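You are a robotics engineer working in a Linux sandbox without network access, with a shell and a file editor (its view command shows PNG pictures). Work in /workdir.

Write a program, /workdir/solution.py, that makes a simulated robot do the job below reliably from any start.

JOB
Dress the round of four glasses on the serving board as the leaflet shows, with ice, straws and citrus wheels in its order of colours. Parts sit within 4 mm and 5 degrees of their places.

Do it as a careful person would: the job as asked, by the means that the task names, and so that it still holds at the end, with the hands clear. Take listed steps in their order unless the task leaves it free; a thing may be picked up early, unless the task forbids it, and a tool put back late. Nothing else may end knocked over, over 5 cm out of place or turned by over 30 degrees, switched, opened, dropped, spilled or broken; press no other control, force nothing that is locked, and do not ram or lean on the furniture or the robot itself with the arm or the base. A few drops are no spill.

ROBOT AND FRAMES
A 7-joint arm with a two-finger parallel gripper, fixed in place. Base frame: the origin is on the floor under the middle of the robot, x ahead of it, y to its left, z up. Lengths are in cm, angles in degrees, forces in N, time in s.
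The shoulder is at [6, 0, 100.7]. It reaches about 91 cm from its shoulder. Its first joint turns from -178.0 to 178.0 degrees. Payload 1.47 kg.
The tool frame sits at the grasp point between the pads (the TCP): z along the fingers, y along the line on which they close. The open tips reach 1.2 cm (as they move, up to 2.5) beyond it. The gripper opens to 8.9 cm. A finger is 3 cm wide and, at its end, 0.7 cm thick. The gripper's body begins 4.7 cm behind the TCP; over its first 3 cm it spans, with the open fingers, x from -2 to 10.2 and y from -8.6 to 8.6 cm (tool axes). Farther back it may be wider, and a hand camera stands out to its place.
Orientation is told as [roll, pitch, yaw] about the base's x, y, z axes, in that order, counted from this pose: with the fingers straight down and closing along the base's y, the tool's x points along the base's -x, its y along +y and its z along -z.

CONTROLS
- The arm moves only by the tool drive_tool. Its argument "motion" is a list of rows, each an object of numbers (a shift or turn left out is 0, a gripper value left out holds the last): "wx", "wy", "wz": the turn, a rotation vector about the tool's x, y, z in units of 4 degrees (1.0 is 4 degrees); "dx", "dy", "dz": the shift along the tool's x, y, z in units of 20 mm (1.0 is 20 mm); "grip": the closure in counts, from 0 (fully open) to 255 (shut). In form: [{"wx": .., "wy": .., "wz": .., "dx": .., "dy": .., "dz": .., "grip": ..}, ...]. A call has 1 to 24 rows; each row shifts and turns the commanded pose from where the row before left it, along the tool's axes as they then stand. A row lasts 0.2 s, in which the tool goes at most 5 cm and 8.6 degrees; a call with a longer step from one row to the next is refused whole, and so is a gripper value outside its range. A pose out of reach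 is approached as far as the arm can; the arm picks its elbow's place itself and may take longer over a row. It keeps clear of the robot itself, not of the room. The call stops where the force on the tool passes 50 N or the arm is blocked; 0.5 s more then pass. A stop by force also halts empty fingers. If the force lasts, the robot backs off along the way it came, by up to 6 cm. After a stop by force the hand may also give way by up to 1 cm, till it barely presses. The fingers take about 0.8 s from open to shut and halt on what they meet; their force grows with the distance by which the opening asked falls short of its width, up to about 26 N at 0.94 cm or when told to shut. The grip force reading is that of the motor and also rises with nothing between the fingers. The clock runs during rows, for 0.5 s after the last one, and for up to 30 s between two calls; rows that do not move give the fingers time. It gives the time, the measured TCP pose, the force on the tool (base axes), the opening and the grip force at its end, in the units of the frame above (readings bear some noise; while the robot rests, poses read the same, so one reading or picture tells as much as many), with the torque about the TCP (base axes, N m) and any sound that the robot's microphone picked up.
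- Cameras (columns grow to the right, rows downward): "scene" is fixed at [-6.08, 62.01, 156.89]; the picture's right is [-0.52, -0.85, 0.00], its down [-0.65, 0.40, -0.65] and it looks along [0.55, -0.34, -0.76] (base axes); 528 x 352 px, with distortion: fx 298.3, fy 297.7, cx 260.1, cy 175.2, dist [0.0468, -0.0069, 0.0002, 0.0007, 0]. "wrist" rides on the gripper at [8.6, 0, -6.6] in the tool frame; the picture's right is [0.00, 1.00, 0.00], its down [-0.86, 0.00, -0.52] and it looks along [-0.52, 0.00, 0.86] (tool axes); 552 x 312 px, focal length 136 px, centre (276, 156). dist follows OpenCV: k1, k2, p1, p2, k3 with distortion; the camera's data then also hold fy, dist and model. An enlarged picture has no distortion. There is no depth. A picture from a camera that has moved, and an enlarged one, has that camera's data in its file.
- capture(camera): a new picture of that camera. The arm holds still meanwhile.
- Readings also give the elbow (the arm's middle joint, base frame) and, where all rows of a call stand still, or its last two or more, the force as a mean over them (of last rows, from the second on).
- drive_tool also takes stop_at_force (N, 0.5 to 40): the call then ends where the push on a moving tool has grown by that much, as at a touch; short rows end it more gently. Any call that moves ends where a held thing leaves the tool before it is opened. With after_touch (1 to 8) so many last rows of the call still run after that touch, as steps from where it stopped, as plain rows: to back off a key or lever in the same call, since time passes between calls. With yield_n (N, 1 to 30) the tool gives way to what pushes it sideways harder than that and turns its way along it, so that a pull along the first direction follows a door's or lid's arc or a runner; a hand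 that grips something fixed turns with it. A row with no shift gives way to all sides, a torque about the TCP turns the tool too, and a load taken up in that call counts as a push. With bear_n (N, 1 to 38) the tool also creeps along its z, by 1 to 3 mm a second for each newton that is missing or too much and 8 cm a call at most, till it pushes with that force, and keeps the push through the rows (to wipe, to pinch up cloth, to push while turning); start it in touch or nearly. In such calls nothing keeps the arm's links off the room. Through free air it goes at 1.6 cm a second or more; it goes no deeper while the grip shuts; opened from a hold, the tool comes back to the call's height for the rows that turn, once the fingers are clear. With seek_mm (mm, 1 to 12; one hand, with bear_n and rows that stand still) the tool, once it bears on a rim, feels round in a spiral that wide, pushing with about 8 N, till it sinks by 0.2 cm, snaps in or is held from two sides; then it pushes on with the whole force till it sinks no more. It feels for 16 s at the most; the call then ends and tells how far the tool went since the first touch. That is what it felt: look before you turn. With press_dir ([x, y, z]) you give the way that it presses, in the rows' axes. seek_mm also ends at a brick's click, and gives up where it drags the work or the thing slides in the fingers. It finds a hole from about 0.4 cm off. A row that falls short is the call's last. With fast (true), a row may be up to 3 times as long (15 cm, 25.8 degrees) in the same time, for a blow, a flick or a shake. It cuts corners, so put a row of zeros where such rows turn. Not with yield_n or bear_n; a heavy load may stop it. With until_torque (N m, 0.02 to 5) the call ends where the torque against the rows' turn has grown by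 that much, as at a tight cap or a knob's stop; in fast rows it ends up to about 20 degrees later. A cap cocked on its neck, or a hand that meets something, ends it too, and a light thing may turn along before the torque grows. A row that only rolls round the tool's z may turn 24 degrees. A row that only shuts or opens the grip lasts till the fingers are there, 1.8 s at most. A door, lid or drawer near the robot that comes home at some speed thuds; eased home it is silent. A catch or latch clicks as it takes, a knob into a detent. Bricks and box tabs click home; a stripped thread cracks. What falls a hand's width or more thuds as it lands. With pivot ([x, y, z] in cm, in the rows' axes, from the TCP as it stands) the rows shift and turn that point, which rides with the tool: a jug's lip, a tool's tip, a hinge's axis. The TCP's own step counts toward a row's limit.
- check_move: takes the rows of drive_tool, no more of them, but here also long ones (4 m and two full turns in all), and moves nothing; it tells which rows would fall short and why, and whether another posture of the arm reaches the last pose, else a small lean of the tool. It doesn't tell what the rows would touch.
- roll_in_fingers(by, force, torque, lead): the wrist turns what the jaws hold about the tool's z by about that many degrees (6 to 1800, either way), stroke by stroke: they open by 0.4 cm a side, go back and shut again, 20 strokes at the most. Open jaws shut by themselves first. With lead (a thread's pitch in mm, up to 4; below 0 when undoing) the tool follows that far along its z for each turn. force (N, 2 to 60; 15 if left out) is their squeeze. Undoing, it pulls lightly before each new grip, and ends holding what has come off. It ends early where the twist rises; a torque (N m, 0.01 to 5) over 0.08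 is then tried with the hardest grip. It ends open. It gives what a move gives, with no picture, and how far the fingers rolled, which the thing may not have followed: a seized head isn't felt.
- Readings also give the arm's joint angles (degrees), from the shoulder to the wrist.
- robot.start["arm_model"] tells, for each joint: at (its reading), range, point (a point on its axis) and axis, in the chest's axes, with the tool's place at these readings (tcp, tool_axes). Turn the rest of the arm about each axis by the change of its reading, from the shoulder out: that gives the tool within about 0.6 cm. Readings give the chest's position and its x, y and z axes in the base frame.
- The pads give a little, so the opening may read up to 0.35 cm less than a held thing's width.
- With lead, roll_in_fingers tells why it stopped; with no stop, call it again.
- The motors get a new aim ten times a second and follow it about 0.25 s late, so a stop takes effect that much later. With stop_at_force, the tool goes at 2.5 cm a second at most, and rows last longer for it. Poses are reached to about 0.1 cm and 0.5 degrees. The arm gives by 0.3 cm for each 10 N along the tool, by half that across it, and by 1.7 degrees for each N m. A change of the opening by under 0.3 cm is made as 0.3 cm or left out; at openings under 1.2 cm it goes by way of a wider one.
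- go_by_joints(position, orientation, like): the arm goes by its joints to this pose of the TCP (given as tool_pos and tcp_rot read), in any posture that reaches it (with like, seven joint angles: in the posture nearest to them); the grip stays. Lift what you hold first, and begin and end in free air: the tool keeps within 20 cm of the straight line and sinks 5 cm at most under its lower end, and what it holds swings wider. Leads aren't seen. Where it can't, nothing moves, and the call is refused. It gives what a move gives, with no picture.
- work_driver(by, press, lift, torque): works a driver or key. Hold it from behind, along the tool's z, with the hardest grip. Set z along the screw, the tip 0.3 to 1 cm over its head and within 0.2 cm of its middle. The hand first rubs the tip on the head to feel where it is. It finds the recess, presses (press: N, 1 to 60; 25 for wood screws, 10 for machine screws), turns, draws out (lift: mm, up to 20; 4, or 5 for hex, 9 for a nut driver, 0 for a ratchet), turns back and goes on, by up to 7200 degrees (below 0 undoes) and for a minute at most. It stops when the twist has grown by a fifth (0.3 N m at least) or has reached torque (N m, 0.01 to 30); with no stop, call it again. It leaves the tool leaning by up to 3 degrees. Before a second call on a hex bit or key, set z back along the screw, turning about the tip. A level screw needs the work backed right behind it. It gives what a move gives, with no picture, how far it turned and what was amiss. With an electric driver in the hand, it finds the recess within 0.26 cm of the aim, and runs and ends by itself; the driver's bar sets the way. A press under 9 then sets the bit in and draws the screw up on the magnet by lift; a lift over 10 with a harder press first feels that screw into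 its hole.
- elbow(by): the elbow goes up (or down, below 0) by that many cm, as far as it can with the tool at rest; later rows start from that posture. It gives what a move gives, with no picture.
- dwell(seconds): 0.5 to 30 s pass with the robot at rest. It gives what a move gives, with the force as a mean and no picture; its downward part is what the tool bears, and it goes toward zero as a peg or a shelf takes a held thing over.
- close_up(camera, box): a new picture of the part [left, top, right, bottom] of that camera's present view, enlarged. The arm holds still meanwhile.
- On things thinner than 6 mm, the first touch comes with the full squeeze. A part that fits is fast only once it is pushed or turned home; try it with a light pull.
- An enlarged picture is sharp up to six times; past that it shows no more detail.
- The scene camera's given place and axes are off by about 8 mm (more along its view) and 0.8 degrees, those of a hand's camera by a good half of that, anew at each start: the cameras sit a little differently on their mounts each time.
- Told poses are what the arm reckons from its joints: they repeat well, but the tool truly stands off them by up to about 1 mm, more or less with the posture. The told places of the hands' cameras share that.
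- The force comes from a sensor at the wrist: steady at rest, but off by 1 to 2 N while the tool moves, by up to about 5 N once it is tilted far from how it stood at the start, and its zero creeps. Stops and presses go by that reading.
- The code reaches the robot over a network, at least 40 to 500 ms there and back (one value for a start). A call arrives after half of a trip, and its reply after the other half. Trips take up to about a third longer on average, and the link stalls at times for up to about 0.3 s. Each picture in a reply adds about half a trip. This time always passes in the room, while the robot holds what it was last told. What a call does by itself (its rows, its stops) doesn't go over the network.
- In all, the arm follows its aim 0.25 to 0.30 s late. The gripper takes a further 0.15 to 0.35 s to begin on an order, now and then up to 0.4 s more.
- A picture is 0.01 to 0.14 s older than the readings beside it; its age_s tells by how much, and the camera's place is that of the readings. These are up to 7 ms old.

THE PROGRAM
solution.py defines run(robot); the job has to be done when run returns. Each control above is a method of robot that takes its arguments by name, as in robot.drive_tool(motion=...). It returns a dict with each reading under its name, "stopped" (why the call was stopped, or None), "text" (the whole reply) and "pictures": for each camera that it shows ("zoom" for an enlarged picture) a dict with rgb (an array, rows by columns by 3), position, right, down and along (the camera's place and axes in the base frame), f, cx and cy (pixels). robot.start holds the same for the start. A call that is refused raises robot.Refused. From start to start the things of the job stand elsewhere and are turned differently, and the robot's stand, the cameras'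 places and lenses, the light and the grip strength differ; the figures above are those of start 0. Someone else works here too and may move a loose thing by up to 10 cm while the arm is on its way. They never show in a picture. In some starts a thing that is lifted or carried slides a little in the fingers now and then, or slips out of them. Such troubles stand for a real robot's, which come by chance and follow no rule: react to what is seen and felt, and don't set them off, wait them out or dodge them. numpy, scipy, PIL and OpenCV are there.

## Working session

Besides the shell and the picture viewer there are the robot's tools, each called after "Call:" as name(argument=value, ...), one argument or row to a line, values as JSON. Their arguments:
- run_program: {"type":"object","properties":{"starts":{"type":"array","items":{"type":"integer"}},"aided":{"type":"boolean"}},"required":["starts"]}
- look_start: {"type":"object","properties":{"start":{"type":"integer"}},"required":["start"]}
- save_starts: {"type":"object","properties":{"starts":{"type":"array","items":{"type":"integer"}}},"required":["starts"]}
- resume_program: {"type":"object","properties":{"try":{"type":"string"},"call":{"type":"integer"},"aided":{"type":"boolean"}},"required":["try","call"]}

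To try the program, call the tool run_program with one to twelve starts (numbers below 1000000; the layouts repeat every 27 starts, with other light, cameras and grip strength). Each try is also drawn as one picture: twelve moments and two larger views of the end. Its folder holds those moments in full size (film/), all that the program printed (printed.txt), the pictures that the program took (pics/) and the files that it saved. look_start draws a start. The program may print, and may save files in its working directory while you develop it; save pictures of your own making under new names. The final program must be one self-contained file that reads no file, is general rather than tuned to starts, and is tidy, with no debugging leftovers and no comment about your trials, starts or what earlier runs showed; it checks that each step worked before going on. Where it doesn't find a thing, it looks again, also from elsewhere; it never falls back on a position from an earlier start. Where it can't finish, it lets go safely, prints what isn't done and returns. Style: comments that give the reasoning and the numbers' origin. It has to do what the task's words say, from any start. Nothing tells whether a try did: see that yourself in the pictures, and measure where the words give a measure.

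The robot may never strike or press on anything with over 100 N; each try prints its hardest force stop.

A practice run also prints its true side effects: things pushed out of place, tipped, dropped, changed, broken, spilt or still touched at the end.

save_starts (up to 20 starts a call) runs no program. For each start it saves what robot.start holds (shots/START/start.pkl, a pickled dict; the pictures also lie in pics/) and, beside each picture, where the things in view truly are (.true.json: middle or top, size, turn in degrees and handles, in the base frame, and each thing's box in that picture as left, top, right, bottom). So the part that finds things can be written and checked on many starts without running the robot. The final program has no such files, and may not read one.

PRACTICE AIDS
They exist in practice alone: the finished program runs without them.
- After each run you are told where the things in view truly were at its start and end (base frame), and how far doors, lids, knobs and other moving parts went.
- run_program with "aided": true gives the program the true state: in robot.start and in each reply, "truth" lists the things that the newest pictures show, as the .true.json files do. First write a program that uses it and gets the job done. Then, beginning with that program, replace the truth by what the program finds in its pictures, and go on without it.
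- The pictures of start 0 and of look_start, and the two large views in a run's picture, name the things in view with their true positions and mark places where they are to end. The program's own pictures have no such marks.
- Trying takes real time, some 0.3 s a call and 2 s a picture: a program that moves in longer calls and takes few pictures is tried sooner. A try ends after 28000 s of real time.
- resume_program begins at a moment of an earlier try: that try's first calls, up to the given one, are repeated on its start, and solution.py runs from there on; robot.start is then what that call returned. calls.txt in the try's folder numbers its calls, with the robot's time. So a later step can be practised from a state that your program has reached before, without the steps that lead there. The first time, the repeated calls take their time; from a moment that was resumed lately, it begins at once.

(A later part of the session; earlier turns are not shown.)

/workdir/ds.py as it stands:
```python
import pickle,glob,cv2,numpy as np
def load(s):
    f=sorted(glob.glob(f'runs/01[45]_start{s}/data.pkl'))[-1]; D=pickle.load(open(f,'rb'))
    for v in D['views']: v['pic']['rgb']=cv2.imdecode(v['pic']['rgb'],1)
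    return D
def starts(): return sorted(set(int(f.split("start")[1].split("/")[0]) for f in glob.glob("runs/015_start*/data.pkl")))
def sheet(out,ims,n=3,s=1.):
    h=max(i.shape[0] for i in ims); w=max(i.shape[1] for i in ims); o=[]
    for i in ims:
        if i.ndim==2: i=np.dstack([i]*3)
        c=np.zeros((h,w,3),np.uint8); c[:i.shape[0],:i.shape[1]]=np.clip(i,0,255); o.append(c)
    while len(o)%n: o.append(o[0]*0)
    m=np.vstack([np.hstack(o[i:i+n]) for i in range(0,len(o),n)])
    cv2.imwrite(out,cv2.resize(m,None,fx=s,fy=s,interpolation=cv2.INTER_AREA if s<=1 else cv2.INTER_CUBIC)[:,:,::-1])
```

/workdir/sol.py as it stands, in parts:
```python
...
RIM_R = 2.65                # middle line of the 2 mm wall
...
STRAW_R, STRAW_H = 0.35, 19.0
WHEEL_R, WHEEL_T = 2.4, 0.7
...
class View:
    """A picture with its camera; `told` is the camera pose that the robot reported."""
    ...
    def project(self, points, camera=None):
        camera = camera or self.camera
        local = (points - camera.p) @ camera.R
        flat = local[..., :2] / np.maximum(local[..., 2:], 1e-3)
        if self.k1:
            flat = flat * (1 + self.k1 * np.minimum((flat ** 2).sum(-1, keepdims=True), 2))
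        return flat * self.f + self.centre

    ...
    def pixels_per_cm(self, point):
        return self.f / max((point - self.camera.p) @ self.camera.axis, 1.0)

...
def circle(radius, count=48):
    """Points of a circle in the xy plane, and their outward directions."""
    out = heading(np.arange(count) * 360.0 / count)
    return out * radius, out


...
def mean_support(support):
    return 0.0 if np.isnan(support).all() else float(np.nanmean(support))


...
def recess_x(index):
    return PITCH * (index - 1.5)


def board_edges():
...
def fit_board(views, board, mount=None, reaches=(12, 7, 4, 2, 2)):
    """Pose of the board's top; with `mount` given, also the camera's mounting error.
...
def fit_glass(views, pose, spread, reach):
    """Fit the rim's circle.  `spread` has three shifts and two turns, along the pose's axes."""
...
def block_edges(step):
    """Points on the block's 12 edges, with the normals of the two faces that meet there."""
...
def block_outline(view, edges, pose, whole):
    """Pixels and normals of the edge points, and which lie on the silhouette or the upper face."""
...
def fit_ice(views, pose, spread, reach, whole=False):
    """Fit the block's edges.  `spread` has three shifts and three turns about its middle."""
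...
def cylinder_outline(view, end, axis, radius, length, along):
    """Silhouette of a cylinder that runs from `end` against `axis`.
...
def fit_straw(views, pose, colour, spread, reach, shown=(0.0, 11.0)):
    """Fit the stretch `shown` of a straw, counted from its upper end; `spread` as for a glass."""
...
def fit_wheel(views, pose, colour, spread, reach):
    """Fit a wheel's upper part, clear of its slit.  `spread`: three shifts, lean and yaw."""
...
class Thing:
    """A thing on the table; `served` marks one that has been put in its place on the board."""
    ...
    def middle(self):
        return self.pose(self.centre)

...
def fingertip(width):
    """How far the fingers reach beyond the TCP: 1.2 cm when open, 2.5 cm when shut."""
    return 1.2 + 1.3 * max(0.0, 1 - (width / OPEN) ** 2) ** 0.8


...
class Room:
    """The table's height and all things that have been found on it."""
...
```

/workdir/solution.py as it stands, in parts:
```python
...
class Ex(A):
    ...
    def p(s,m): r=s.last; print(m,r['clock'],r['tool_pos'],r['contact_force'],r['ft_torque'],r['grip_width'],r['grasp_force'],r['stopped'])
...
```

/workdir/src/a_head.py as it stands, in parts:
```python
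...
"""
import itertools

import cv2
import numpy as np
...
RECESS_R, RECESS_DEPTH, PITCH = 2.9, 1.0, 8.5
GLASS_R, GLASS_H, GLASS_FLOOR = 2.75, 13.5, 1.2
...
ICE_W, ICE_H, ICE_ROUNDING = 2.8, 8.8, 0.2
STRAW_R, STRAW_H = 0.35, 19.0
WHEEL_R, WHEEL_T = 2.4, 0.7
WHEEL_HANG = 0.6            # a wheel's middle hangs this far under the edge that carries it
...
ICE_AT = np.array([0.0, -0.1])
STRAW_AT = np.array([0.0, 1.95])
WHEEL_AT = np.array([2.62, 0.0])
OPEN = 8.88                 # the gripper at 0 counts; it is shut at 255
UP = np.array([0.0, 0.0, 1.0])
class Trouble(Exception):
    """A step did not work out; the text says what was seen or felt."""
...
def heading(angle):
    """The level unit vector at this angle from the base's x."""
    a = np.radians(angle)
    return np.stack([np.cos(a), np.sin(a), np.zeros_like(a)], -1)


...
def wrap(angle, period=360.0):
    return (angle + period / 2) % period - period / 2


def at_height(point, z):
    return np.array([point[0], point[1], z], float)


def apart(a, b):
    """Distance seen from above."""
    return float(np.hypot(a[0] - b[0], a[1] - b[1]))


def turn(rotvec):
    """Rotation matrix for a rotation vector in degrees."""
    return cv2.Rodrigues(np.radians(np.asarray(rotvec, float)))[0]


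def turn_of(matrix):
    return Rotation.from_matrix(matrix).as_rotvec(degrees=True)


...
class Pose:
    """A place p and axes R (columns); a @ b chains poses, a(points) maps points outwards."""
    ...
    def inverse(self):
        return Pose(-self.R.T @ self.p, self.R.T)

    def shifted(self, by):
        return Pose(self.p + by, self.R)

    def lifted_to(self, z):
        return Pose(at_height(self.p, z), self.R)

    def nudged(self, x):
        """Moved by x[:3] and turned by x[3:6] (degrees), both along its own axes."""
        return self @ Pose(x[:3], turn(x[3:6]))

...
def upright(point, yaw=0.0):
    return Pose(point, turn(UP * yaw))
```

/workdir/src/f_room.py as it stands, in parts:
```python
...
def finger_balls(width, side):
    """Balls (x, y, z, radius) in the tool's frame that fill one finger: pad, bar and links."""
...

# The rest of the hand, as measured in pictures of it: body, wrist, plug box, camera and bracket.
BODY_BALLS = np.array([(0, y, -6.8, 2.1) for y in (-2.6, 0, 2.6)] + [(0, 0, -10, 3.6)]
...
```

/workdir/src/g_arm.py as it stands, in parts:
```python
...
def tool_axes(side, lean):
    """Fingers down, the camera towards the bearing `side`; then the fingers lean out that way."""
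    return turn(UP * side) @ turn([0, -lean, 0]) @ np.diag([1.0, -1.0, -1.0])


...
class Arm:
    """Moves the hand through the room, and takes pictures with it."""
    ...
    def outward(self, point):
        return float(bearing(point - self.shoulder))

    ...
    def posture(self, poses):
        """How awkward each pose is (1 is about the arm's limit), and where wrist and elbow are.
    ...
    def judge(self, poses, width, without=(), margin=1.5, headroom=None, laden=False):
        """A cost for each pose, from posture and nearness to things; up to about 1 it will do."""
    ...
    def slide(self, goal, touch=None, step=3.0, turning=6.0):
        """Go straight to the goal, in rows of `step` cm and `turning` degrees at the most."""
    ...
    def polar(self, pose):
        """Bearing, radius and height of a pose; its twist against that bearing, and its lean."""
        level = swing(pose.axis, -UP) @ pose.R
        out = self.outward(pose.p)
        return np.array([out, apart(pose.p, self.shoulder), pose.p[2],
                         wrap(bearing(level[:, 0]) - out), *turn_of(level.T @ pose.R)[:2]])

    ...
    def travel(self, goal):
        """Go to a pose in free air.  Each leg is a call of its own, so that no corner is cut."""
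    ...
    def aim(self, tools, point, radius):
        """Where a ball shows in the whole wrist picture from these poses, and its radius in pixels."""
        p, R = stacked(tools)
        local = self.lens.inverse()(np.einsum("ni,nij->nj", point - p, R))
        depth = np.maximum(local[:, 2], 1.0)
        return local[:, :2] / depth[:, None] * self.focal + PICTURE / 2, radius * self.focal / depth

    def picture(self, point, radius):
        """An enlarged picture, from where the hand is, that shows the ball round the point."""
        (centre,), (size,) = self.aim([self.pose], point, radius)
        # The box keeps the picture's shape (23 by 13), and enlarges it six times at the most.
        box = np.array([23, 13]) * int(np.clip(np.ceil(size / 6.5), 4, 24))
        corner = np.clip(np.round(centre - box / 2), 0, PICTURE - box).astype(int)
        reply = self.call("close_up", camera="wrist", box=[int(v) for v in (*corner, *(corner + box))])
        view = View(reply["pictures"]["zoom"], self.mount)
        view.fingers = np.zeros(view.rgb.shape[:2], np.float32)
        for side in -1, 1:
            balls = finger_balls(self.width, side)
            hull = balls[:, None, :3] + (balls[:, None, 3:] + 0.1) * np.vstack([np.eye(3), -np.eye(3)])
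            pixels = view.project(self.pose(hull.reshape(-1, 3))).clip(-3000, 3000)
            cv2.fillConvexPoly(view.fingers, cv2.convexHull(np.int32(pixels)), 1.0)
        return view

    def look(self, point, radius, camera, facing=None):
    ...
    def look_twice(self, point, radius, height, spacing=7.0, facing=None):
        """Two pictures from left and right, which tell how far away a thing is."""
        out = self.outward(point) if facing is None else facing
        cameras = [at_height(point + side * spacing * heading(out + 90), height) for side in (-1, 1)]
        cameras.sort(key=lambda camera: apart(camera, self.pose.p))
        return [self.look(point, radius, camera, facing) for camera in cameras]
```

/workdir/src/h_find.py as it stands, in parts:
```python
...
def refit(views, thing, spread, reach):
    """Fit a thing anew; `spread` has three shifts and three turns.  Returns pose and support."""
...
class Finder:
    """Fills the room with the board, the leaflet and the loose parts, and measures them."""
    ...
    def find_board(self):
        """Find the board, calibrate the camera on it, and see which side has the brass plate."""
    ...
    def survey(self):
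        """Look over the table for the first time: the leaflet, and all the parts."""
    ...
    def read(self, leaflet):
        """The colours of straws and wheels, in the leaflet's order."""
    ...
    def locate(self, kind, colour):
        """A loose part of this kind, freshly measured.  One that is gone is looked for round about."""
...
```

```bash
cd /workdir; python - <<'E'
s=open('src/g_arm.py').read()
a=s.index("    def picture("); b=s.index("        corner = np.clip")
s=s[:a]+'''    def picture(self, points, radius):
        """An enlarged picture, from where the hand is, that shows balls round the points."""
        aims = [self.aim([self.pose], point, radius) for point in np.atleast_2d(points)]
        low = np.min([pixel[0] - size for pixel, size in aims], 0)
        high = np.max([pixel[0] + size for pixel, size in aims], 0)
        # The box keeps the picture's shape (23 by 13), and enlarges it six times at the most.
        centre = (low + high) / 2
        box = np.array([23, 13]) * int(np.clip(np.ceil(((high - low) / [23, 13]).max()), 4, 24))
'''+s[b:]
open('src/g_arm.py','w').write(s)
s=open('src/a_head.py').read()
s=s.replace("import itertools\n","import itertools\nfrom collections import namedtuple\n")
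open('src/a_head.py','w').write(s)
E
cat > src/i_hand.py <<'E'


# ---------------------------------------------------------------------------------------------
# Taking hold of parts
# ---------------------------------------------------------------------------------------------
# width: of the part; opening, release: of the fingers as they come and go; squeeze: the opening asked
# while holding (straws and fruit bear only a light grip); depth: how far the pads reach over the part;
# lift: what frees it from its seat; lean: that of the fingers at which the camera best sees the part.
Grip = namedtuple("Grip", "width opening release squeeze depth lift lean")
GRIPS = {
    "glass": Grip(5.5, 8.0, 7.0, 0.0, 3.3, 4.0, 25),
    "ice": Grip(2.8, 4.8, 4.2, 0.0, 1.1, 4.0, 5),
    "straw": Grip(0.7, 2.6, 1.4, 0.5, 2.6, 7.0, 15),
    "wheel": Grip(0.7, 2.4, 1.5, 0.5, 1.7, 4.5, 10),
}


def pad_points(width):
    """Points of a pad's face, 3 by 2.2 cm, in the tool's middle plane."""
    x, z = np.meshgrid(np.linspace(-1.5, 1.5, 13), fingertip(width) - np.linspace(0, 2.2, 12))
    return np.stack([x, 0 * x, z], -1).reshape(-1, 3)


def bite(thing, lean):
    """The tool's pose in the part's frame, such that the pads lie centrally over its upper end."""
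    grip, axes = GRIPS[thing.kind], tool_axes(0, lean)
    pad = pad_points(grip.width) @ axes.T
    # A leaning pad touches with a corner only, and has to reach farther for the same hold.
    depth = grip.depth + 0.5 * abs(np.sin(np.radians(2 * lean))) * (thing.kind == "ice")
    edge = pad[:, 2].min() + depth
    top = thing.centre[2] + thing.half[2]
    return Pose(UP * top - at_height(pad[pad[:, 2] < edge].mean(0), edge), axes)


def equivalents(thing):
    """The part's frame, turned in all ways that leave the part the same; fingers close along y."""
    pose = thing.pose
    step = {"ice": 90, "wheel": 180}.get(thing.kind, 15)
    frames = [pose.nudged([0, 0, 0, 0, 0, angle]) for angle in range(0, 360, step)]
    if not thing.lying:
        return frames
    if thing.kind != "glass":
        frames += [frame.nudged([0, 0, 2 * thing.centre[2], 180, 0, 0]) for frame in frames]
    return [frame for frame in frames if abs(frame.R[2, 1]) < 0.14]


class Hand:
    """Picks parts up, and keeps track of how they sit in the fingers."""

    def __init__(self, arm):
        self.arm, self.room = arm, arm.room
        self.origin = None      # the tool's pose when it took the part that it holds

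    def put_costs(self, kind, goals, hold):
        """How hard it is to bring a part to each of the goals, which are pairs (cost, pose)."""
        tools = [goal @ hold for _, goal in goals]
        above = self.arm.posture([tool.shifted(UP * (14 if kind == "straw" else 4)) for tool in tools])[0]
        there = self.arm.judge(tools, GRIPS[kind].release)
        return np.array([cost for cost, _ in goals]) + np.maximum(there, above)

    def choose(self, thing, goals):
        """The part's frame and the tool's pose for the grasp that best suits both ends of the way."""
        grip, frames, options = GRIPS[thing.kind], equivalents(thing), []
        pad = pad_points(grip.width)
        ground = thing.middle[2] - thing.half[0] if thing.lying else self.room.table
        for lean in range(-60, 90, 5) if thing.lying else range(-25, 60, 5):
            hold = bite(thing, lean)
            tools = [frame @ hold for frame in frames]
            tools = [tool.shifted(UP * max(0, ground + 0.35 - tool(pad)[:, 2].min())) for tool in tools]
            costs = np.maximum(self.arm.judge(tools, grip.opening, [thing]), self.arm.judge(
                [tool.shifted(UP * grip.lift) for tool in tools], grip.opening, [thing]))
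            costs += [0.1 * (self.arm.polar(tool)[3] / 90) ** 2 for tool in tools]
            best = int(np.argmin(costs))
            liking = 0 if thing.lying else ((lean - grip.lean) / 60) ** 2
            options.append((costs[best] + self.put_costs(thing.kind, goals, hold).min() + liking,
                            frames[best], tools[best]))
        cost, frame, tool = min(options, key=lambda option: option[0])
        if cost > 6:
            raise Trouble(f"there is no room to take hold of the {thing}")
        return frame, tool

    def pick(self, thing, goals):
        arm, grip = self.arm, GRIPS[thing.kind]
        thing.pose, tool = self.choose(thing, goals)
        hold = thing.pose.inverse() @ tool
        up = UP if thing.lying else thing.pose.axis
        arm.grip(grip.opening)
        arm.travel(tool.shifted(up * (grip.depth + 3 + 2 * thing.lying)))
        # A last look: the part may have been moved meanwhile, and this view is the grasp's own.
        view = arm.picture(thing.pose.p, thing.half[0] + 1.5)
        spread = [0.02, 0.5, 0.5, 3, 0.02, 0.02] if thing.lying else [0.5, 0.5, 0.02, 0.02, 0.02, 3]
        pose, support = refit([view], thing, spread, 0.7 * view.pixels_per_cm(thing.pose.p))
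        if support < 0.4 or apart(pose.p, thing.pose.p) > 0.7:
            raise Trouble(f"the {thing} is no longer where it was measured")
        thing.pose = pose
        tool = pose @ hold
        arm.slide(tool.shifted(up * (grip.depth + 1 + 2 * thing.lying)))
        if arm.slide(tool, touch=4, step=0.4) and np.linalg.norm(arm.pose.p - tool.p) > 0.3:
            raise Trouble(f"the fingers met something on their way to the {thing}")
        arm.grip(grip.squeeze)
        if abs(arm.width - grip.width + 0.1) > 0.45:
            raise Trouble(f"the fingers closed to {arm.width:.1f} cm, which isn't the {thing}")
        # The pads have brought the part to their middle plane.
        grasp = arm.pose.inverse() @ pose
        arm.held, arm.grasp, self.origin = thing, Pose(grasp.p * [1, 0, 1], grasp.R), arm.pose
        self.room.things.remove(thing)
        arm.slide(arm.pose.shifted(up * grip.lift), step=0.8)

    def held_pose(self):
        return self.arm.pose @ self.arm.grasp

    def tool_for(self, goal):
        return goal @ self.arm.grasp.inverse()

    def carry(self, goals, height):
        """Bring the held part to `height` over the handiest of the goals, which is returned."""
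        costs = self.put_costs(self.arm.held.kind, goals, self.arm.grasp.inverse())
        goal = goals[int(np.argmin(costs))][1]
        self.arm.travel(self.tool_for(goal).shifted(UP * height))
        return goal

    def regard(self):
        """Measure the part in the fingers, where it may have slid or swivelled between the pads."""
        arm, thing, pose = self.arm, self.arm.held, self.held_pose()
        if thing.kind == "glass":
            view = arm.picture(pose.p, 3.6)
            pose, support = fit_glass([view], pose, [0.5, 0.2, 0.5, 0.3, 3], 16)
        elif thing.kind == "ice":
            view = arm.picture(pose([[0, 0, 0], [0, 0, -ICE_H]]), 2.8)
            pose, support = fit_ice([view], pose, [0.3, 0.1, 0.3, 0.3, 3, 0.3], 14, whole=True)
        elif thing.kind == "straw":
            view = arm.picture(pose([[0, 0, -4], [0, 0, -STRAW_H]]), 2.0)
            pose, support = fit_straw([view], pose, thing.colour, [0.15, 0.05, 0.3, 1, 3], 16, (0.0, STRAW_H))
        else:
            view = arm.picture(pose.p, 3.2)
            pose, support = fit_wheel([view], pose, thing.colour, [0.2, 0.1, 0.1, 0.5, 0.5], 10)
        if mean_support(support) < 0.3:
            raise Trouble(f"the {thing} can't be made out in the fingers")
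        arm.grasp = arm.pose.inverse() @ pose

    def lower(self, goal, clear, force, beyond=0.3):
        """Lower the held part onto the goal, feeling for a touch from `clear` cm over it.

        Returns how far over the goal it came to rest.  The last stretch is slow, as a stop takes
        effect a quarter of a second late.
        """
        arm, tool = self.arm, self.tool_for(goal)
        arm.slide(tool.shifted(UP * clear))
        if not arm.slide(tool.shifted(UP * 0.5), touch=force, step=0.3):
            arm.slide(tool.shifted(-UP * beyond), touch=force, step=0.1)
        return arm.pose.p[2] - tool.p[2]

    def release(self):
        """Let go, and draw the fingers off upwards.  Returns the part, which is in the room again."""
        arm, thing = self.arm, self.arm.held
        grip, thing.pose = GRIPS[thing.kind], self.held_pose()
        arm.held = None
        self.room.things.append(thing)
        arm.grip(grip.release)
        arm.slide(arm.pose.shifted(UP * (grip.depth + 2.5)), step=1.0)
        return thing
E
cat > src/j_job.py <<'E'


# ---------------------------------------------------------------------------------------------
# The job
# ---------------------------------------------------------------------------------------------
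class Job:
    """Dresses the round.  `round[index]` holds, by kind, the parts that are in that place."""

    def __init__(self, robot):
        self.room = Room()
        self.arm = Arm(robot, self.room)
        self.finder, self.hand = Finder(self.arm), Hand(self.arm)
        self.round = [{} for _ in range(4)]
        self.colours = {}

    @property
    def board(self):
        return self.finder.board.pose

    def place(self, kind, index):
        """Where a part belongs.  All but the glass go by the glass's rim, as it was last measured."""
        if kind == "glass":
            return upright(self.board([recess_x(index), 0, GLASS_H - RECESS_DEPTH]), self.board.yaw)
        floor = GLASS_FLOOR - GLASS_H
        at = {"ice": [*ICE_AT, floor + ICE_H], "straw": [*STRAW_AT, floor + STRAW_H],
              "wheel": [*WHEEL_AT, -WHEEL_HANG]}[kind]
        rim = at_height(self.round[index]["glass"].pose.p, self.place("glass", index).p[2])
        return upright(rim, self.board.yaw) @ Pose(at)

    def goals(self, kind, index):
        """The ways in which a part may be turned in its place, each with a cost."""
        place, angles = self.place(kind, index), np.arange(0, 360, 180 if kind == "wheel" else 15)
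        costs = np.zeros(len(angles))
        if kind == "ice":
            # The fingers don't fit into the glass beside the block, so it is let go over the rim.
            place = place.lifted_to(self.place("glass", index).p[2] + 2.5)
            costs = (angles % 90 != 0) * 0.8 + np.abs(wrap(angles, 90)) / 100
        if kind == "straw":
            # Fingers that close along the board hold the straw upright where it has no support.
            costs = 0.6 * np.abs(np.cos(np.radians(angles)))
        return [(cost, place.nudged([0, 0, 0, 0, 0, angle])) for cost, angle in zip(costs, angles)]

    def fetch(self, kind, index):
        if not self.arm.held:
            colour = self.colours[kind][index] if kind in self.colours else None
            self.hand.pick(self.finder.locate(kind, colour), self.goals(kind, index))

    def let_go(self, index):
        thing = self.arm.held
        thing.served, self.round[index][thing.kind] = True, thing
        self.hand.release()

    def check_rim(self, index):
        """Measure the rim from where the hand hovers, so that the camera's error cancels."""
        glass = self.round[index]["glass"]
        view = self.arm.picture(glass.pose.p, 4)
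        pose, support = refit([view], glass, [0.5, 0.5, 0.02, 0.02, 0.02, 0], 0.6 * view.pixels_per_cm(glass.pose.p))
        if support < 0.35:
            raise Trouble("the glass is not where it was")
        glass.pose = upright(pose.p)

    # ----- glasses -----
    def serve_glass(self, index):
        arm, hand = self.arm, self.hand
        self.fetch("glass", index)
        yaw = hand.carry(self.goals("glass", index), 4).yaw
        hand.regard()
        view = arm.picture(self.board([recess_x(index), 0, 0]), 11)
        board, _, support = fit_board([view], self.board, reaches=(6, 4, 2, 2))
        if mean_support(support) < 0.3:
            raise Trouble("the board is not where it was")
        self.finder.board.pose = board
        seat = upright(self.place("glass", index).p, yaw)
        # The recess leaves about 2 mm all round.  A foot that lands on its edge tries again nearby.
        for offset in [0 * UP, *(0.2 * heading(np.arange(0, 360, 90.0))), *(0.35 * heading(np.arange(45, 405, 45.0)))]:
            if hand.lower(seat.shifted(offset), RECESS_DEPTH + 0.8, 4, 0.6) < RECESS_DEPTH / 2:
                return self.let_go(index)
            arm.slide(arm.pose.shifted(UP * 0.7))
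        raise Trouble("the glass would not go into its recess")

    # ----- ice -----
    def serve_ice(self, index):
        arm, hand = self.arm, self.hand
        if "ice" not in self.round[index]:
            self.fetch("ice", index)
            yaw = hand.carry(self.goals("ice", index), ICE_H - 1).yaw
            hand.regard()
            self.check_rim(index)
            rim = self.round[index]["glass"].pose.p
            goal = upright(at_height(self.place("ice", index).p, rim[2]), yaw)
            lowest = hand.tool_for(goal)(pad_points(arm.width))[:, 2].min()
            goal = goal.shifted(UP * (rim[2] + 0.3 - lowest))
            if hand.lower(goal, ICE_H + 1 - (goal.p[2] - rim[2]), 3, 0.0) > 0.4:
                raise Trouble("the ice block met the rim")
            self.let_go(index)
            self.round[index]["ice"].pose = goal.lifted_to(self.place("ice", index).p[2])
        for _ in range(6):
            shift, twist = self.check_ice(index)
            if np.linalg.norm(shift) < 0.17 and abs(twist) < 2.2:
                return
            self.nudge_ice(index, shift, twist)
        raise Trouble("the ice block would not sit square")

    def check_ice(self, index):
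        """The shift and the turn that would bring the block to its place."""
        glass, ice = self.round[index]["glass"], self.round[index]["ice"]
        views = self.arm.look_twice(glass.pose([0, 0, -1.5]), 4, glass.pose.p[2] + 17, 4)
        pose, support = refit(views, glass, [0.5, 0.5, 0.2, 0.02, 0.02, 0], 12)
        if support < 0.4:
            raise Trouble("the glass is not where it was")
        glass.pose = upright(pose.p)
        place = self.place("ice", index)
        fits = [fit_ice(views, upright(place.p, ice.pose.yaw + angle), [0.4, 0.4, 0.1, 0.1, 0.1, 15], 10)
                for angle in (0, -15, 15, -30, 30, 45)]
        pose, support = max(fits, key=lambda fit: mean_support(fit[1]))
        if mean_support(support) < 0.4:
            raise Trouble("the ice block can't be made out in the glass")
        ice.pose = pose
        return (place.p - pose.p) * [1, 1, 0], wrap(place.yaw - pose.yaw, 90)

    def nudge_ice(self, index, shift, twist):
        """Set the shut fingertips on the block, and slide and turn it by friction."""
        arm, ice = self.arm, self.round[index]["ice"]
        top = at_height(ice.pose.p, self.place("ice", index).p[2])
        tools = [Pose(top + UP * fingertip(0), tool_axes(arm.outward(top) + side - twist / 2, 0))
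                 for side in range(-90, 91, 15)]
        costs = arm.judge(tools, 0, [ice]) + 0.05 * np.linspace(-1, 1, len(tools)) ** 2
        tool = tools[int(np.argmin(costs))]
        arm.grip(0)
        arm.travel(tool.shifted(UP * 6))
        arm.slide(tool.shifted(UP * 0.6), touch=3, step=0.5)
        if not arm.slide(tool.shifted(-UP * 0.6), touch=2, step=0.1):
            raise Trouble("the fingers felt no ice block in the glass")
        # The arm gives 0.3 cm for 10 N, so 0.15 cm more adds about 5 N.
        pressing = arm.pose.shifted(-UP * 0.15)
        arm.slide(pressing)
        arm.slide(Pose(arm.pose.p + shift, turn(UP * twist) @ arm.pose.R), step=0.05, turning=1.5)
        arm.slide(arm.pose.shifted(UP * 6), step=1.0)
        ice.pose = upright(ice.pose.p + shift, ice.pose.yaw + twist)

    # ----- straws -----
    def serve_straw(self, index):
        arm, hand = self.arm, self.hand
        if "straw" in self.round[index]:
            if self.straw_is_right(index):
                return
            straw = self.round[index].pop("straw")
            straw.served = False
            hand.pick(straw, self.goals("straw", index))
            arm.slide(arm.pose.shifted(straw.pose.axis * 7), step=0.8)
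        self.fetch("straw", index)
        depth = GLASS_H - GLASS_FLOOR
        yaw = hand.carry(self.goals("straw", index), depth + 2).yaw
        hand.regard()
        self.check_rim(index)
        goal = upright(self.place("straw", index).p - 0.05 * self.board.R[:, 1], yaw)
        if hand.lower(goal, depth + 0.7, 1.5, 0.8) > 1.5:
            arm.slide(hand.tool_for(goal).shifted(UP * (depth + 2)))
            raise Trouble("the straw met the rim or the ice")
        self.let_go(index)
        if not self.straw_is_right(index):
            raise Trouble("the straw leans")

    def straw_is_right(self, index):
        glass, straw = self.round[index]["glass"], self.round[index]["straw"]
        place = self.place("straw", index)
        views = self.arm.look_twice(place([0, 0, -4]), 6, place.p[2] + 16, 7)
        pose, support = refit(views, glass, [0.5, 0.5, 0.2, 0.02, 0.02, 0], 10)
        if support > 0.4:
            glass.pose = upright(pose.p)
        place = self.place("straw", index)
        foot = place.nudged([0, 0, -STRAW_H, 0, 0, 0])
        fits = [fit_straw(views, foot.nudged([0, 0, 0, 0, lean, 0]) @ Pose(UP * STRAW_H), straw.colour,
                          [0.7, 0.7, 0.3, 3, 3], 12) for lean in (0, -4, 4, -8, 8)]
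        pose, support = max(fits, key=lambda fit: mean_support(fit[1]))
        if mean_support(support) < 0.4:
            raise Trouble("the straw can't be made out in the glass")
        straw.pose = pose
        return pose.tilt < 3.5 and apart(straw.middle, place.p) < 0.3

    # ----- wheels -----
    def serve_wheel(self, index):
        arm, hand = self.arm, self.hand
        self.fetch("wheel", index)
        yaw = hand.carry(self.goals("wheel", index), 9).yaw
        hand.regard()
        self.check_rim(index)
        goal = upright(self.place("wheel", index).p, yaw)
        slit = WHEEL_R + WHEEL_HANG
        for offset in 0, 0.12, -0.12, 0.24, -0.24:
            if hand.lower(goal.shifted(offset * self.board.R[:, 0]), slit + 0.7, 1.5, 0.5) < 0.8:
                return self.let_go(index)
            arm.slide(arm.pose.lifted_to(hand.tool_for(goal).p[2] + slit + 0.7))
        raise Trouble("the wheel's slit would not go over the rim")

    # ----- the whole -----
    def insist(self, step, index):
        for _ in range(5):
            try:
                step(index)
                return True
            except Trouble as trouble:
                print(f"Glass {index + 1}: {trouble}.")
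                self.recover(trouble)
        return False

    def recover(self, trouble):
        arm = self.arm
        if isinstance(trouble, Slipped):
            thing, thing.pose = arm.held, self.hand.held_pose()
            arm.held = None
        if not arm.held:
            arm.grip(min(arm.width + 1.5, OPEN))
        arm.slide(arm.pose.shifted(UP * 5))

    def run(self):
        self.finder.find_board()
        self.colours["straw"], self.colours["wheel"] = self.finder.read(self.finder.survey())
        for step in self.serve_glass, self.serve_ice, self.serve_straw, self.serve_wheel:
            for index in range(4):
                if step == self.serve_wheel and not self.colours["wheel"][index]:
                    continue
                if not self.insist(step, index):
                    return
        self.arm.look_twice(self.board.p + 12 * UP, 16, self.room.table + 45)


def run(robot):
    Job(robot).run()
E
cat > dev.py <<'E'


# ======================= DEV WRAPPER (never part of the final program) =======================
import pickle as _pk, time as _tm, traceback as _tb
_run=run
class _Dev:
    truth=[]; job=None; log=[]; n=0; clock=0; pics=0; cases=[]; views=[]
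_D=_Dev
class _Robot:
    def __init__(s,r): s._r=r; s.start=r.start; s.Refused=r.Refused; _D.truth=list(r.start.get('truth',[]))
    def __getattr__(s,name):
        def f(**k):
            r=getattr(s._r,name)(**k); _D.n+=1; _D.clock=r.get('clock',_D.clock)
            if r.get('pictures'): _D.pics+=1
            if 'truth' in r and r.get('pictures'): _D.truth=r['truth']
            _D.log.append(dict(n=_D.n,name=name,args=k,**{a:b for a,b in r.items() if a not in('pictures','truth')}))
            if r.get('stopped') and 'as much as' not in r['stopped']: _p('STOP',r['stopped'])
            return r
        return f
_out=open('log.txt','w')
def _p(*a): print('[%d p%d %.0fs]'%(_D.n,_D.pics,_D.clock),*a,file=_out,flush=True)
_f=lambda v,n=2:' '.join('%.*f'%(n,x) for x in np.atleast_1d(v))
_NM={'glass':'glass','ice':'ice b','straw':'cocktail straw','wheel':'wheel','board':'board'}
def _true(kind,mid):
    c=[t for t in _D.truth if _NM[kind] in t['name']]
    return min(c,key=lambda t:np.linalg.norm(t['centre']-mid)) if c else None
def _err(kind,pose,R=None):
    mid=Thing(kind,pose).middle; t=_true(kind,mid)
    if t is None: return ''
    e=mid-t['centre']
    if R is None: R=upright(0*UP,_D.job.arm.polar(_D.job.arm.pose)[[0,3]].sum()).R
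    return 'err %s tilt %.1f/%d'%(_f(e@R),pose.tilt,t['tilt'])+(' yaw %.1f'%wrap(pose.yaw-t['yaw'],90) if kind in('ice','wheel','board') else '')
_vi=View.__init__
def _vinit(s,picture,mount=np.zeros(6)):
    _vi(s,picture,mount); s.id=len(_D.views)
    pic={k:v for k,v in picture.items() if k!='rgb'}; pic['png']=cv2.imencode('.png',picture['rgb'])[1]
    a=_D.job.arm if _D.job else None
    _D.views.append(dict(pic=pic,mount=np.array(mount),truth=_D.truth,n=_D.n,tool=a and (a.pose.p,a.pose.R),width=a and a.width))
View.__init__=_vinit
_ctx=[]
def _wrapfit(name,kind):
    g=globals(); f=g[name]
    def w(views,pose,*a,**k):
        r=f(views,pose,*a,**k)
        if _ctx and _ctx[-1] not in('take_stock','survey'):
            _D.cases.append(dict(ctx=_ctx[-1],kind=kind,views=[v.id for v in views],pose=(pose.p,pose.R),a=a,k=k,out=(r[0].p,r[0].R),sup=r[-1]))
            _p('   fit',kind,_ctx[-1],'v',[v.id for v in views][-2:],'sup',_f(r[-1][-2:]),'moved',_f(pose.inverse()(r[0].p)),'rot',_f(turn_of(pose.R.T@r[0].R),1),_err(kind,r[0]))
        return r
    g[name]=w
for _n,_k in(('fit_glass','glass'),('fit_ice','ice'),('fit_straw','straw'),('fit_wheel','wheel'),('fit_board','board')): _wrapfit(_n,_k)
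def _hook(cls,name,after=None,before=None):
    if not hasattr(cls,name): return
    f=getattr(cls,name)
    def w(s,*a,**k):
        _ctx.append(name)
        if before: before(s,*a,**k)
        try: r=f(s,*a,**k)
        except Trouble as e:
            if not hasattr(e,'seen'): e.seen=1; _p('TROUBLE in',name,e)
            raise
        finally: _ctx.pop()
        if after: after(s,r,*a,**k)
        return r
    setattr(cls,name,w)
def _stock(s,r,views,area,parts):
    for k in parts: _p('  leads',k,_f([l[0] for l in s.leads[k]][:6]))
_hook(Finder,'take_stock',_stock)
_hook(Finder,'find_board',lambda s,r:_p('board',_f(s.board.pose.p),s.board.pose.yaw,'mount',_f(s.arm.mount)))
for _n in('survey','measure'): _hook(Finder,_n)
_hook(Finder,'read',lambda s,r,*a:_p('leaflet',r))
_hook(Hand,'choose',lambda s,r,t,g:_p(' choose',t,'polar',_f(s.arm.polar(r[1]),0),'cost',_f(s.arm.judge([r[1]],GRIPS[t.kind].opening,[t]))))
_hook(Hand,'pick',lambda s,r,*a:_p(' picked w',s.arm.width))
_hook(Hand,'carry',lambda s,r,*a:_p(' carried polar',_f(s.arm.polar(s.arm.pose),0)))
_hook(Hand,'regard')
_hook(Hand,'lower',lambda s,r,*a,**k:_p(' lower rest %.2f'%r,'F',_f(s.arm.force,1),'T',_f(s.arm.torque)))
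_hook(Arm,'unwind',before=lambda s,g:_p('UNWIND from',_f(s.polar(s.pose),0),'to',_f(s.polar(g),0),_D.log[-1].get('joint angles') if _D.log else ''))
_hook(Job,'check_ice',lambda s,r,i:_p(' ice off',_f(r[0]@s.board.R),'%.1f'%r[1]))
for _n in('check_rim','nudge_ice','straw_is_right','wheel_is_right','check_board'): _hook(Job,_n)
for _n in('serve_glass','serve_ice','serve_straw','serve_wheel'): _hook(Job,_n,before=lambda s,i,_n=_n:_p('==',_n,i))
_ji=Job.__init__
def _jinit(s,robot): _ji(s,robot); _D.job=s
Job.__init__=_jinit
def run(robot):
    t0=_tm.time()
    try: _run(_Robot(robot))
    except Exception: print(_tb.format_exc()[-700:]); _p(_tb.format_exc())
    _pk.dump(dict(log=_D.log,cases=_D.cases,views=_D.views,start={k:v for k,v in robot.start.items() if k!='pictures'}),open('data.pkl','wb'))
    print('calls',_D.n,'pics',_D.pics,'clock %.0f real %.0f'%(_D.clock,_tm.time()-t0))
E
cat > build.py <<'E'
import glob,sys
src=''.join(open(f).read() for f in sorted(glob.glob('src/*.py')))
open('sol.py','w').write(src)
if 'dev' in sys.argv: open('solution.py','w').write(src+open('dev.py').read())
if 'final' in sys.argv: open('solution.py','w').write(src)
E
python build.py dev; python -c "import solution"
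```

```text
(no output)
```

Call:
run_program(
  starts=[2],
  aided=true,
)

```text
start 2: the program ran to its end; ended at 251 s after 167 calls; force stops 0; side effects: hb glass0 is still touched; picture: runs/016_start2/film.png
truly, at the start (base frame, cm): serving board middle [50.0, -7.5, 75.1], turned -90.0 degrees; collins glass middle [62.1, 37.9, 81.0], turned -44.0 degrees; long ice block middle [60.1, -10.5, 78.4], turned 148.0 degrees; cocktail straw middle [50.0, -38.0, 84.3], turned 91.0 degrees; lime wheel middle [53.9, -31.0, 78.4], turned -89.0 degrees; collins glass middle [28.4, 12.8, 80.7], turned 94.0 degrees; long ice block middle [42.0, 4.7, 78.4], turned 104.0 degrees; cocktail straw middle [38.0, -38.2, 84.3], turned 91.0 degrees; orange wheel middle [39.9, -31.2, 78.4], turned -89.0 degrees; collins glass middle [38.0, 29.4, 81.3], turned -79.0 degrees; long ice block middle [41.0, -20.9, 78.4], turned 72.0 degrees; cocktail straw middle [56.0, -38.0, 84.3], turned 91.0 degrees; collins glass middle [61.3, 22.7, 81.3], turned -57.0 degrees; long ice block middle [46.0, -44.7, 78.4], turned 167.0 degrees; cocktail straw middle [44.0, -38.1, 84.3], turned 91.0 degrees; lemon wheel middle [46.9, -31.1, 78.4], turned -89.0 degrees
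truly, at the end (base frame, cm): serving board middle [50.0, -7.5, 75.1], turned -90.0 degrees; collins glass middle [50.1, -20.1, 88.7], turned -165.0 degrees; long ice block middle [60.1, -10.5, 78.4], turned 148.0 degrees; cocktail straw middle [50.0, -38.0, 84.3], turned 91.0 degrees; lime wheel middle [53.9, -31.0, 78.4], turned -89.0 degrees; collins glass middle [50.0, 5.2, 81.9], turned -27.0 degrees; long ice block middle [42.0, 4.7, 78.4], turned 104.0 degrees; cocktail straw middle [38.0, -38.2, 84.3], turned 91.0 degrees; orange wheel middle [39.9, -31.2, 78.4], turned -89.0 degrees; collins glass middle [50.0, -3.2, 81.9], turned 86.0 degrees; long ice block middle [41.0, -20.9, 78.4], turned 72.0 degrees; cocktail straw middle [56.0, -38.0, 84.3], turned 91.0 degrees; collins glass middle [50.1, -11.7, 81.9], turned -132.0 degrees; long ice block middle [46.0, -44.7, 78.4], turned 167.0 degrees; cocktail straw middle [44.0, -38.1, 84.3], turned 91.0 degrees; lemon wheel middle [46.9, -31.1, 78.4], turned -89.0 degrees
Glass 4: the glass can't be made out in the fingers.
Glass 4: the glass can't be made out in the fingers.
Glass 4: the glass can't be made out in the fingers.
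Glass 4: the glass can't be made out in the fingers.
Glass 4: the glass can't be made out in the fingers.
calls 167 pics 43 clock 251 real 176
```

```bash
cd /workdir; cut -c1-170 runs/016_start2/log.txt | head -90; cat > pv.py <<'E'
from sol import *
from ds import sheet
import pickle,glob
def loadrun(name):
    D=pickle.load(open(glob.glob(f'runs/{name}/data.pkl')[0],'rb')); return D
def getview(D,i):
    d=D['views'][i]
    if 'V' not in d:
        p=dict(d['pic']); p['rgb']=cv2.imdecode(p['png'],1); v=View(p,d['mount']); d['V']=v
        if d['tool'] is not None and 'dist' not in p:
            v.fingers=finger_mask(v,Pose(*d['tool']),d['width'])
    return d['V']
def dots(v,uv,k=1,col=(0,255,0),im=None):
    if im is None: im=np.ascontiguousarray(cv2.resize(v.rgb,None,fx=k,fy=k,interpolation=cv2.INTER_CUBIC))
    for p in uv: cv2.circle(im,tuple(np.round(((np.clip(p,-999,2000)+.5)*k-.5)*16).astype(int)),14,col,-1,cv2.LINE_AA,4)
    return im
def model(v,kind,pose):
    if kind=='glass': return v.project(pose(circle(RIM_R,40)[0]))
    if kind=='ice': uv,n,u=block_outline(v,block_edges(.5),pose,True); u=u|block_outline(v,block_edges(.5),pose,False)[2]; return uv[u]
    if kind=='straw': uv,n,u,_=cylinder_outline(v,pose.p,pose.axis,STRAW_R,STRAW_H,np.linspace(0,19,20)); return uv[u]
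    if kind=='wheel': a=pose.R[:,1]; uv,n,u,_=cylinder_outline(v,pose.p+a*WHEEL_T/2,a,WHEEL_R,WHEEL_T,np.linspace(.2,.5,4)); return uv[u]
    if kind=='board': return v.project(pose(board_edges()[0]))
def show(D,i,k=1):
    v=getview(D,i); im=dots(v,[],k)
    if v.fingers is not None:
        for c in cv2.findContours(np.uint8(v.fingers),cv2.RETR_LIST,cv2.CHAIN_APPROX_SIMPLE)[0]: cv2.polylines(im,[np.int32(c*k)],True,(0,160,255),1)
    last={}
    for c in D['cases']:
        if i in c['views'] and (c['kind'] not in last or np.nanmean(c['sup'])>np.nanmean(last[c['kind']]['sup'])): last[c['kind']]=c
    for c in last.values():
        dots(v,model(v,c['kind'],Pose(*c['pose'])),k,(255,0,0),im); dots(v,model(v,c['kind'],Pose(*c['out'])),k,(0,255,0),im)
    cv2.putText(im,str(i),(3,14),0,.5,(255,255,0),1); return im
if __name__=='__main__':
    import sys
    ims=[]
    for a in sys.argv[1:]:
        if 'start' in a: D=loadrun(a)
        else: ims.append(show(D,int(a)))
    sheet('v/a.png',ims,3 if len(ims)>4 else 2,1 if len(ims)>4 else 1.4)
E
python - <<'E'
s=open('/workdir/src/g_arm.py').read()
a=s.index("        view.fingers = np.zeros"); b=s.index("        return view\n")
s=s[:a]+"        view.fingers = finger_mask(view, self.pose, self.width)\n"+s[b:]
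open('/workdir/src/g_arm.py','w').write(s)
s=open('/workdir/src/f_room.py').read()
s=s.replace('''# The rest of the hand''','''def finger_mask(view, tool, width):
    """The part of a wrist picture that the fingers cover."""
    mask = np.zeros(view.rgb.shape[:2], np.float32)
    for side in -1, 1:
        balls = finger_balls(width, side)
        hull = balls[:, None, :3] + (balls[:, None, 3:] + 0.1) * np.vstack([np.eye(3), -np.eye(3)])
        pixels = view.project(tool(hull.reshape(-1, 3))).clip(-3000, 3000)
        cv2.fillConvexPoly(mask, cv2.convexHull(np.int32(pixels)), 1.0)
    return mask


# The rest of the hand''')
open('/workdir/src/f_room.py','w').write(s)
E
python build.py
```

```text
[0 p0 0s] UNWIND from -17 42 102 -163 0 0 to -10 42 110 0 0 0 
[29 p7 43s]    fit board find_board v [7, 8] sup 0.78 0.81 moved -0.19 -0.17 -0.10 rot 0.0 0.0 -0.1 err 0.03 0.03 -0.10 tilt 0.0/0 yaw -0.1
[29 p7 43s] board 49.99 -7.46 76.10 -90.07588305015133 mount 0.42 -0.34 -0.30 -0.41 0.43 -0.15
[60 p19 79s]   leads ('glass', None) 0.47 0.45 0.43 0.42 0.15 0.14
[60 p19 79s]   leads ('ice', None) 0.83 0.83 0.82 0.82 0.44 0.40
[60 p19 79s]   leads ('straw', 'green') 0.82
[60 p19 79s]   leads ('straw', 'yellow') 0.88
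[60 p19 79s]   leads ('straw', 'orange') 0.84
[60 p19 79s]   leads ('straw', 'blue') 0.89
[60 p19 79s]   leads ('wheel', 'green') 0.80
[60 p19 79s]   leads ('wheel', 'yellow') 0.95
[60 p19 79s]   leads ('wheel', 'orange') 0.89
[64 p20 95s] leaflet (('green', 'orange', 'blue', 'yellow'), ('green', 'orange', None, 'yellow'))
[64 p20 95s] == serve_glass 0
[69 p22 102s]    fit glass measure v [22, 23] sup 1.00 1.00 moved -0.15 0.01 -0.23 rot 0.1 -0.0 0.0 err 0.03 -0.06 0.02 tilt 0.1/0
[69 p22 102s]  choose glass polar 30 26 87 0 0 -25 cost 0.06
[74 p23 108s]    fit glass pick v [24] sup 0.71 moved -0.02 0.04 0.01 rot -0.0 0.0 0.0 err 0.02 -0.02 0.03 tilt 0.0/0
[78 p23 116s]  picked w 5.52
[81 p23 123s]  carried polar 6 44 92 -97 0 -25
[82 p24 123s]    fit glass regard v [25] sup 0.86 moved -0.06 0.13 0.10 rot -0.4 0.1 0.0 err -0.03 0.07 0.02 tilt 0.5/1
[83 p25 123s]    fit board serve_glass v [26] sup 0.66 moved 0.01 0.10 -0.00 rot 0.0 0.0 0.3 err -0.03 0.09 -0.10 tilt 0.0/0 yaw 0.2
[86 p25 129s]  lower rest 0.19 F 0.4 0.7 -1.3 T -0.14 0.06 0.02
[88 p25 132s] == serve_glass 1
[93 p27 140s]    fit glass measure v [27, 28] sup 0.98 1.00 moved -0.05 -0.16 0.37 rot -0.0 -0.2 -0.0 err -0.00 -0.02 0.02 tilt 0.2/0
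[93 p27 140s]  choose glass polar 42 43 87 63 -0 25 cost 0.00
[98 p28 147s]    fit glass pick v [29] sup 0.95 moved -0.03 0.04 -0.00 rot 0.0 -0.0 -0.0 err -0.03 0.06 0.02 tilt 0.0/0
[102 p28 155s]  picked w 5.44
[106 p28 166s]  carried polar -4 44 92 -86 -0 26
[107 p29 166s]    fit glass regard v [30] sup 0.97 moved 0.07 0.02 -0.03 rot -0.0 0.0 -0.0 err 0.01 0.05 0.04 tilt 0.2/0
[108 p30 166s]    fit board serve_glass v [31] sup 0.40 moved 0.03 -0.07 -0.00 rot 0.0 0.0 -0.2 err 0.00 0.02 -0.10 tilt 0.0/0 yaw -0.0
[111 p30 171s]  lower rest 0.05 F 0.3 -0.9 -2.4 T 0.10 0.05 -0.02
[113 p30 174s] == serve_glass 2
[118 p32 182s]    fit glass measure v [32, 33] sup 1.00 1.00 moved -0.06 -0.00 0.41 rot -0.3 -0.4 0.0 err 0.10 -0.06 0.06 tilt 0.5/0
[118 p32 182s]  choose glass polar 23 60 87 -38 0 20 cost 0.00
[122 p33 187s]    fit glass pick v [34] sup 0.97 moved 0.00 0.04 -0.01 rot 0.0 -0.0 0.0 err 0.06 0.07 0.05 tilt 0.0/0
[126 p33 195s]  picked w 5.48
[129 p33 201s]  carried polar -15 46 92 -76 -0 21
[130 p34 201s]    fit glass regard v [35] sup 0.97 moved -0.01 0.02 -0.06 rot -0.1 0.1 -0.0 err 0.02 0.06 0.01 tilt 0.3/0
[131 p35 201s]    fit board serve_glass v [36] sup 0.50 moved -0.00 -0.01 -0.00 rot 0.0 0.0 0.1 err -0.00 0.01 -0.10 tilt 0.0/0 yaw 0.1
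[134 p35 206s]  lower rest 0.07 F 0.4 -0.8 -2.4 T 0.10 0.05 -0.03
[136 p35 210s] == serve_glass 3
[142 p37 219s]    fit glass measure v [37, 38] sup 1.00 1.00 moved -0.17 0.06 0.02 rot -7.6 1.3 -0.0 err 0.01 -0.03 0.03 tilt 7.7/7
[142 p37 219s]  choose glass polar 35 68 87 -3 -6 20 cost 0.00
[146 p38 224s]    fit glass pick v [39] sup 0.97 moved -0.03 0.02 -0.02 rot 0.0 -0.0 0.0 err -0.01 -0.00 0.01 tilt 7.7/7
[150 p38 232s]  picked w 5.4
[153 p38 239s]  carried polar -24 48 92 -65 -0 25
[154 p39 239s]    fit glass regard v [40] sup 0.14 moved -0.20 0.00 -0.45 rot 0.0 3.3 0.0 err -0.39 -0.07 1.72 tilt 3.3/4
[154 p39 239s] TROUBLE in regard the glass can't be made out in the fingers
[155 p39 241s] == serve_glass 3
[156 p39 242s]  carried polar -24 48 92 -66 -0 25
[157 p40 242s]    fit glass regard v [41] sup 0.11 moved -0.26 0.05 -0.56 rot 0.0 3.6 0.0 err -0.46 -0.04 1.64 tilt 3.6/4
[157 p40 242s] TROUBLE in regard the glass can't be made out in the fingers
[158 p40 243s] == serve_glass 3
[159 p40 244s]  carried polar -24 48 92 -66 -0 25
[160 p41 244s]    fit glass regard v [42] sup 0.13 moved -0.29 0.04 -0.58 rot 0.0 3.3 0.0 err -0.47 -0.05 1.59 tilt 3.3/4
[160 p41 244s] TROUBLE in regard the glass can't be made out in the fingers
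[161 p41 246s] == serve_glass 3
[162 p41 247s]  carried polar -24 48 92 -66 -0 25
[163 p42 247s]    fit glass regard v [43] sup 0.12 moved -0.23 -0.01 -0.50 rot 0.0 4.1 0.0 err -0.56 -0.08 1.66 tilt 4.2/4
[163 p42 247s] TROUBLE in regard the glass can't be made out in the fingers
[164 p42 249s] == serve_glass 3
[165 p42 250s]  carried polar -24 48 92 -65 0 25
[166 p43 250s]    fit glass regard v [44] sup 0.14 moved -0.22 -0.01 -0.36 rot 0.0 3.8 0.0 err -0.51 -0.06 1.80 tilt 3.8/4
[166 p43 250s] TROUBLE in regard the glass can't be made out in the fingers
```

```bash
cd /workdir; python pv.py 016_start2 21 24 25 26 30 31 39 40 44
```

```text
(no output)
```

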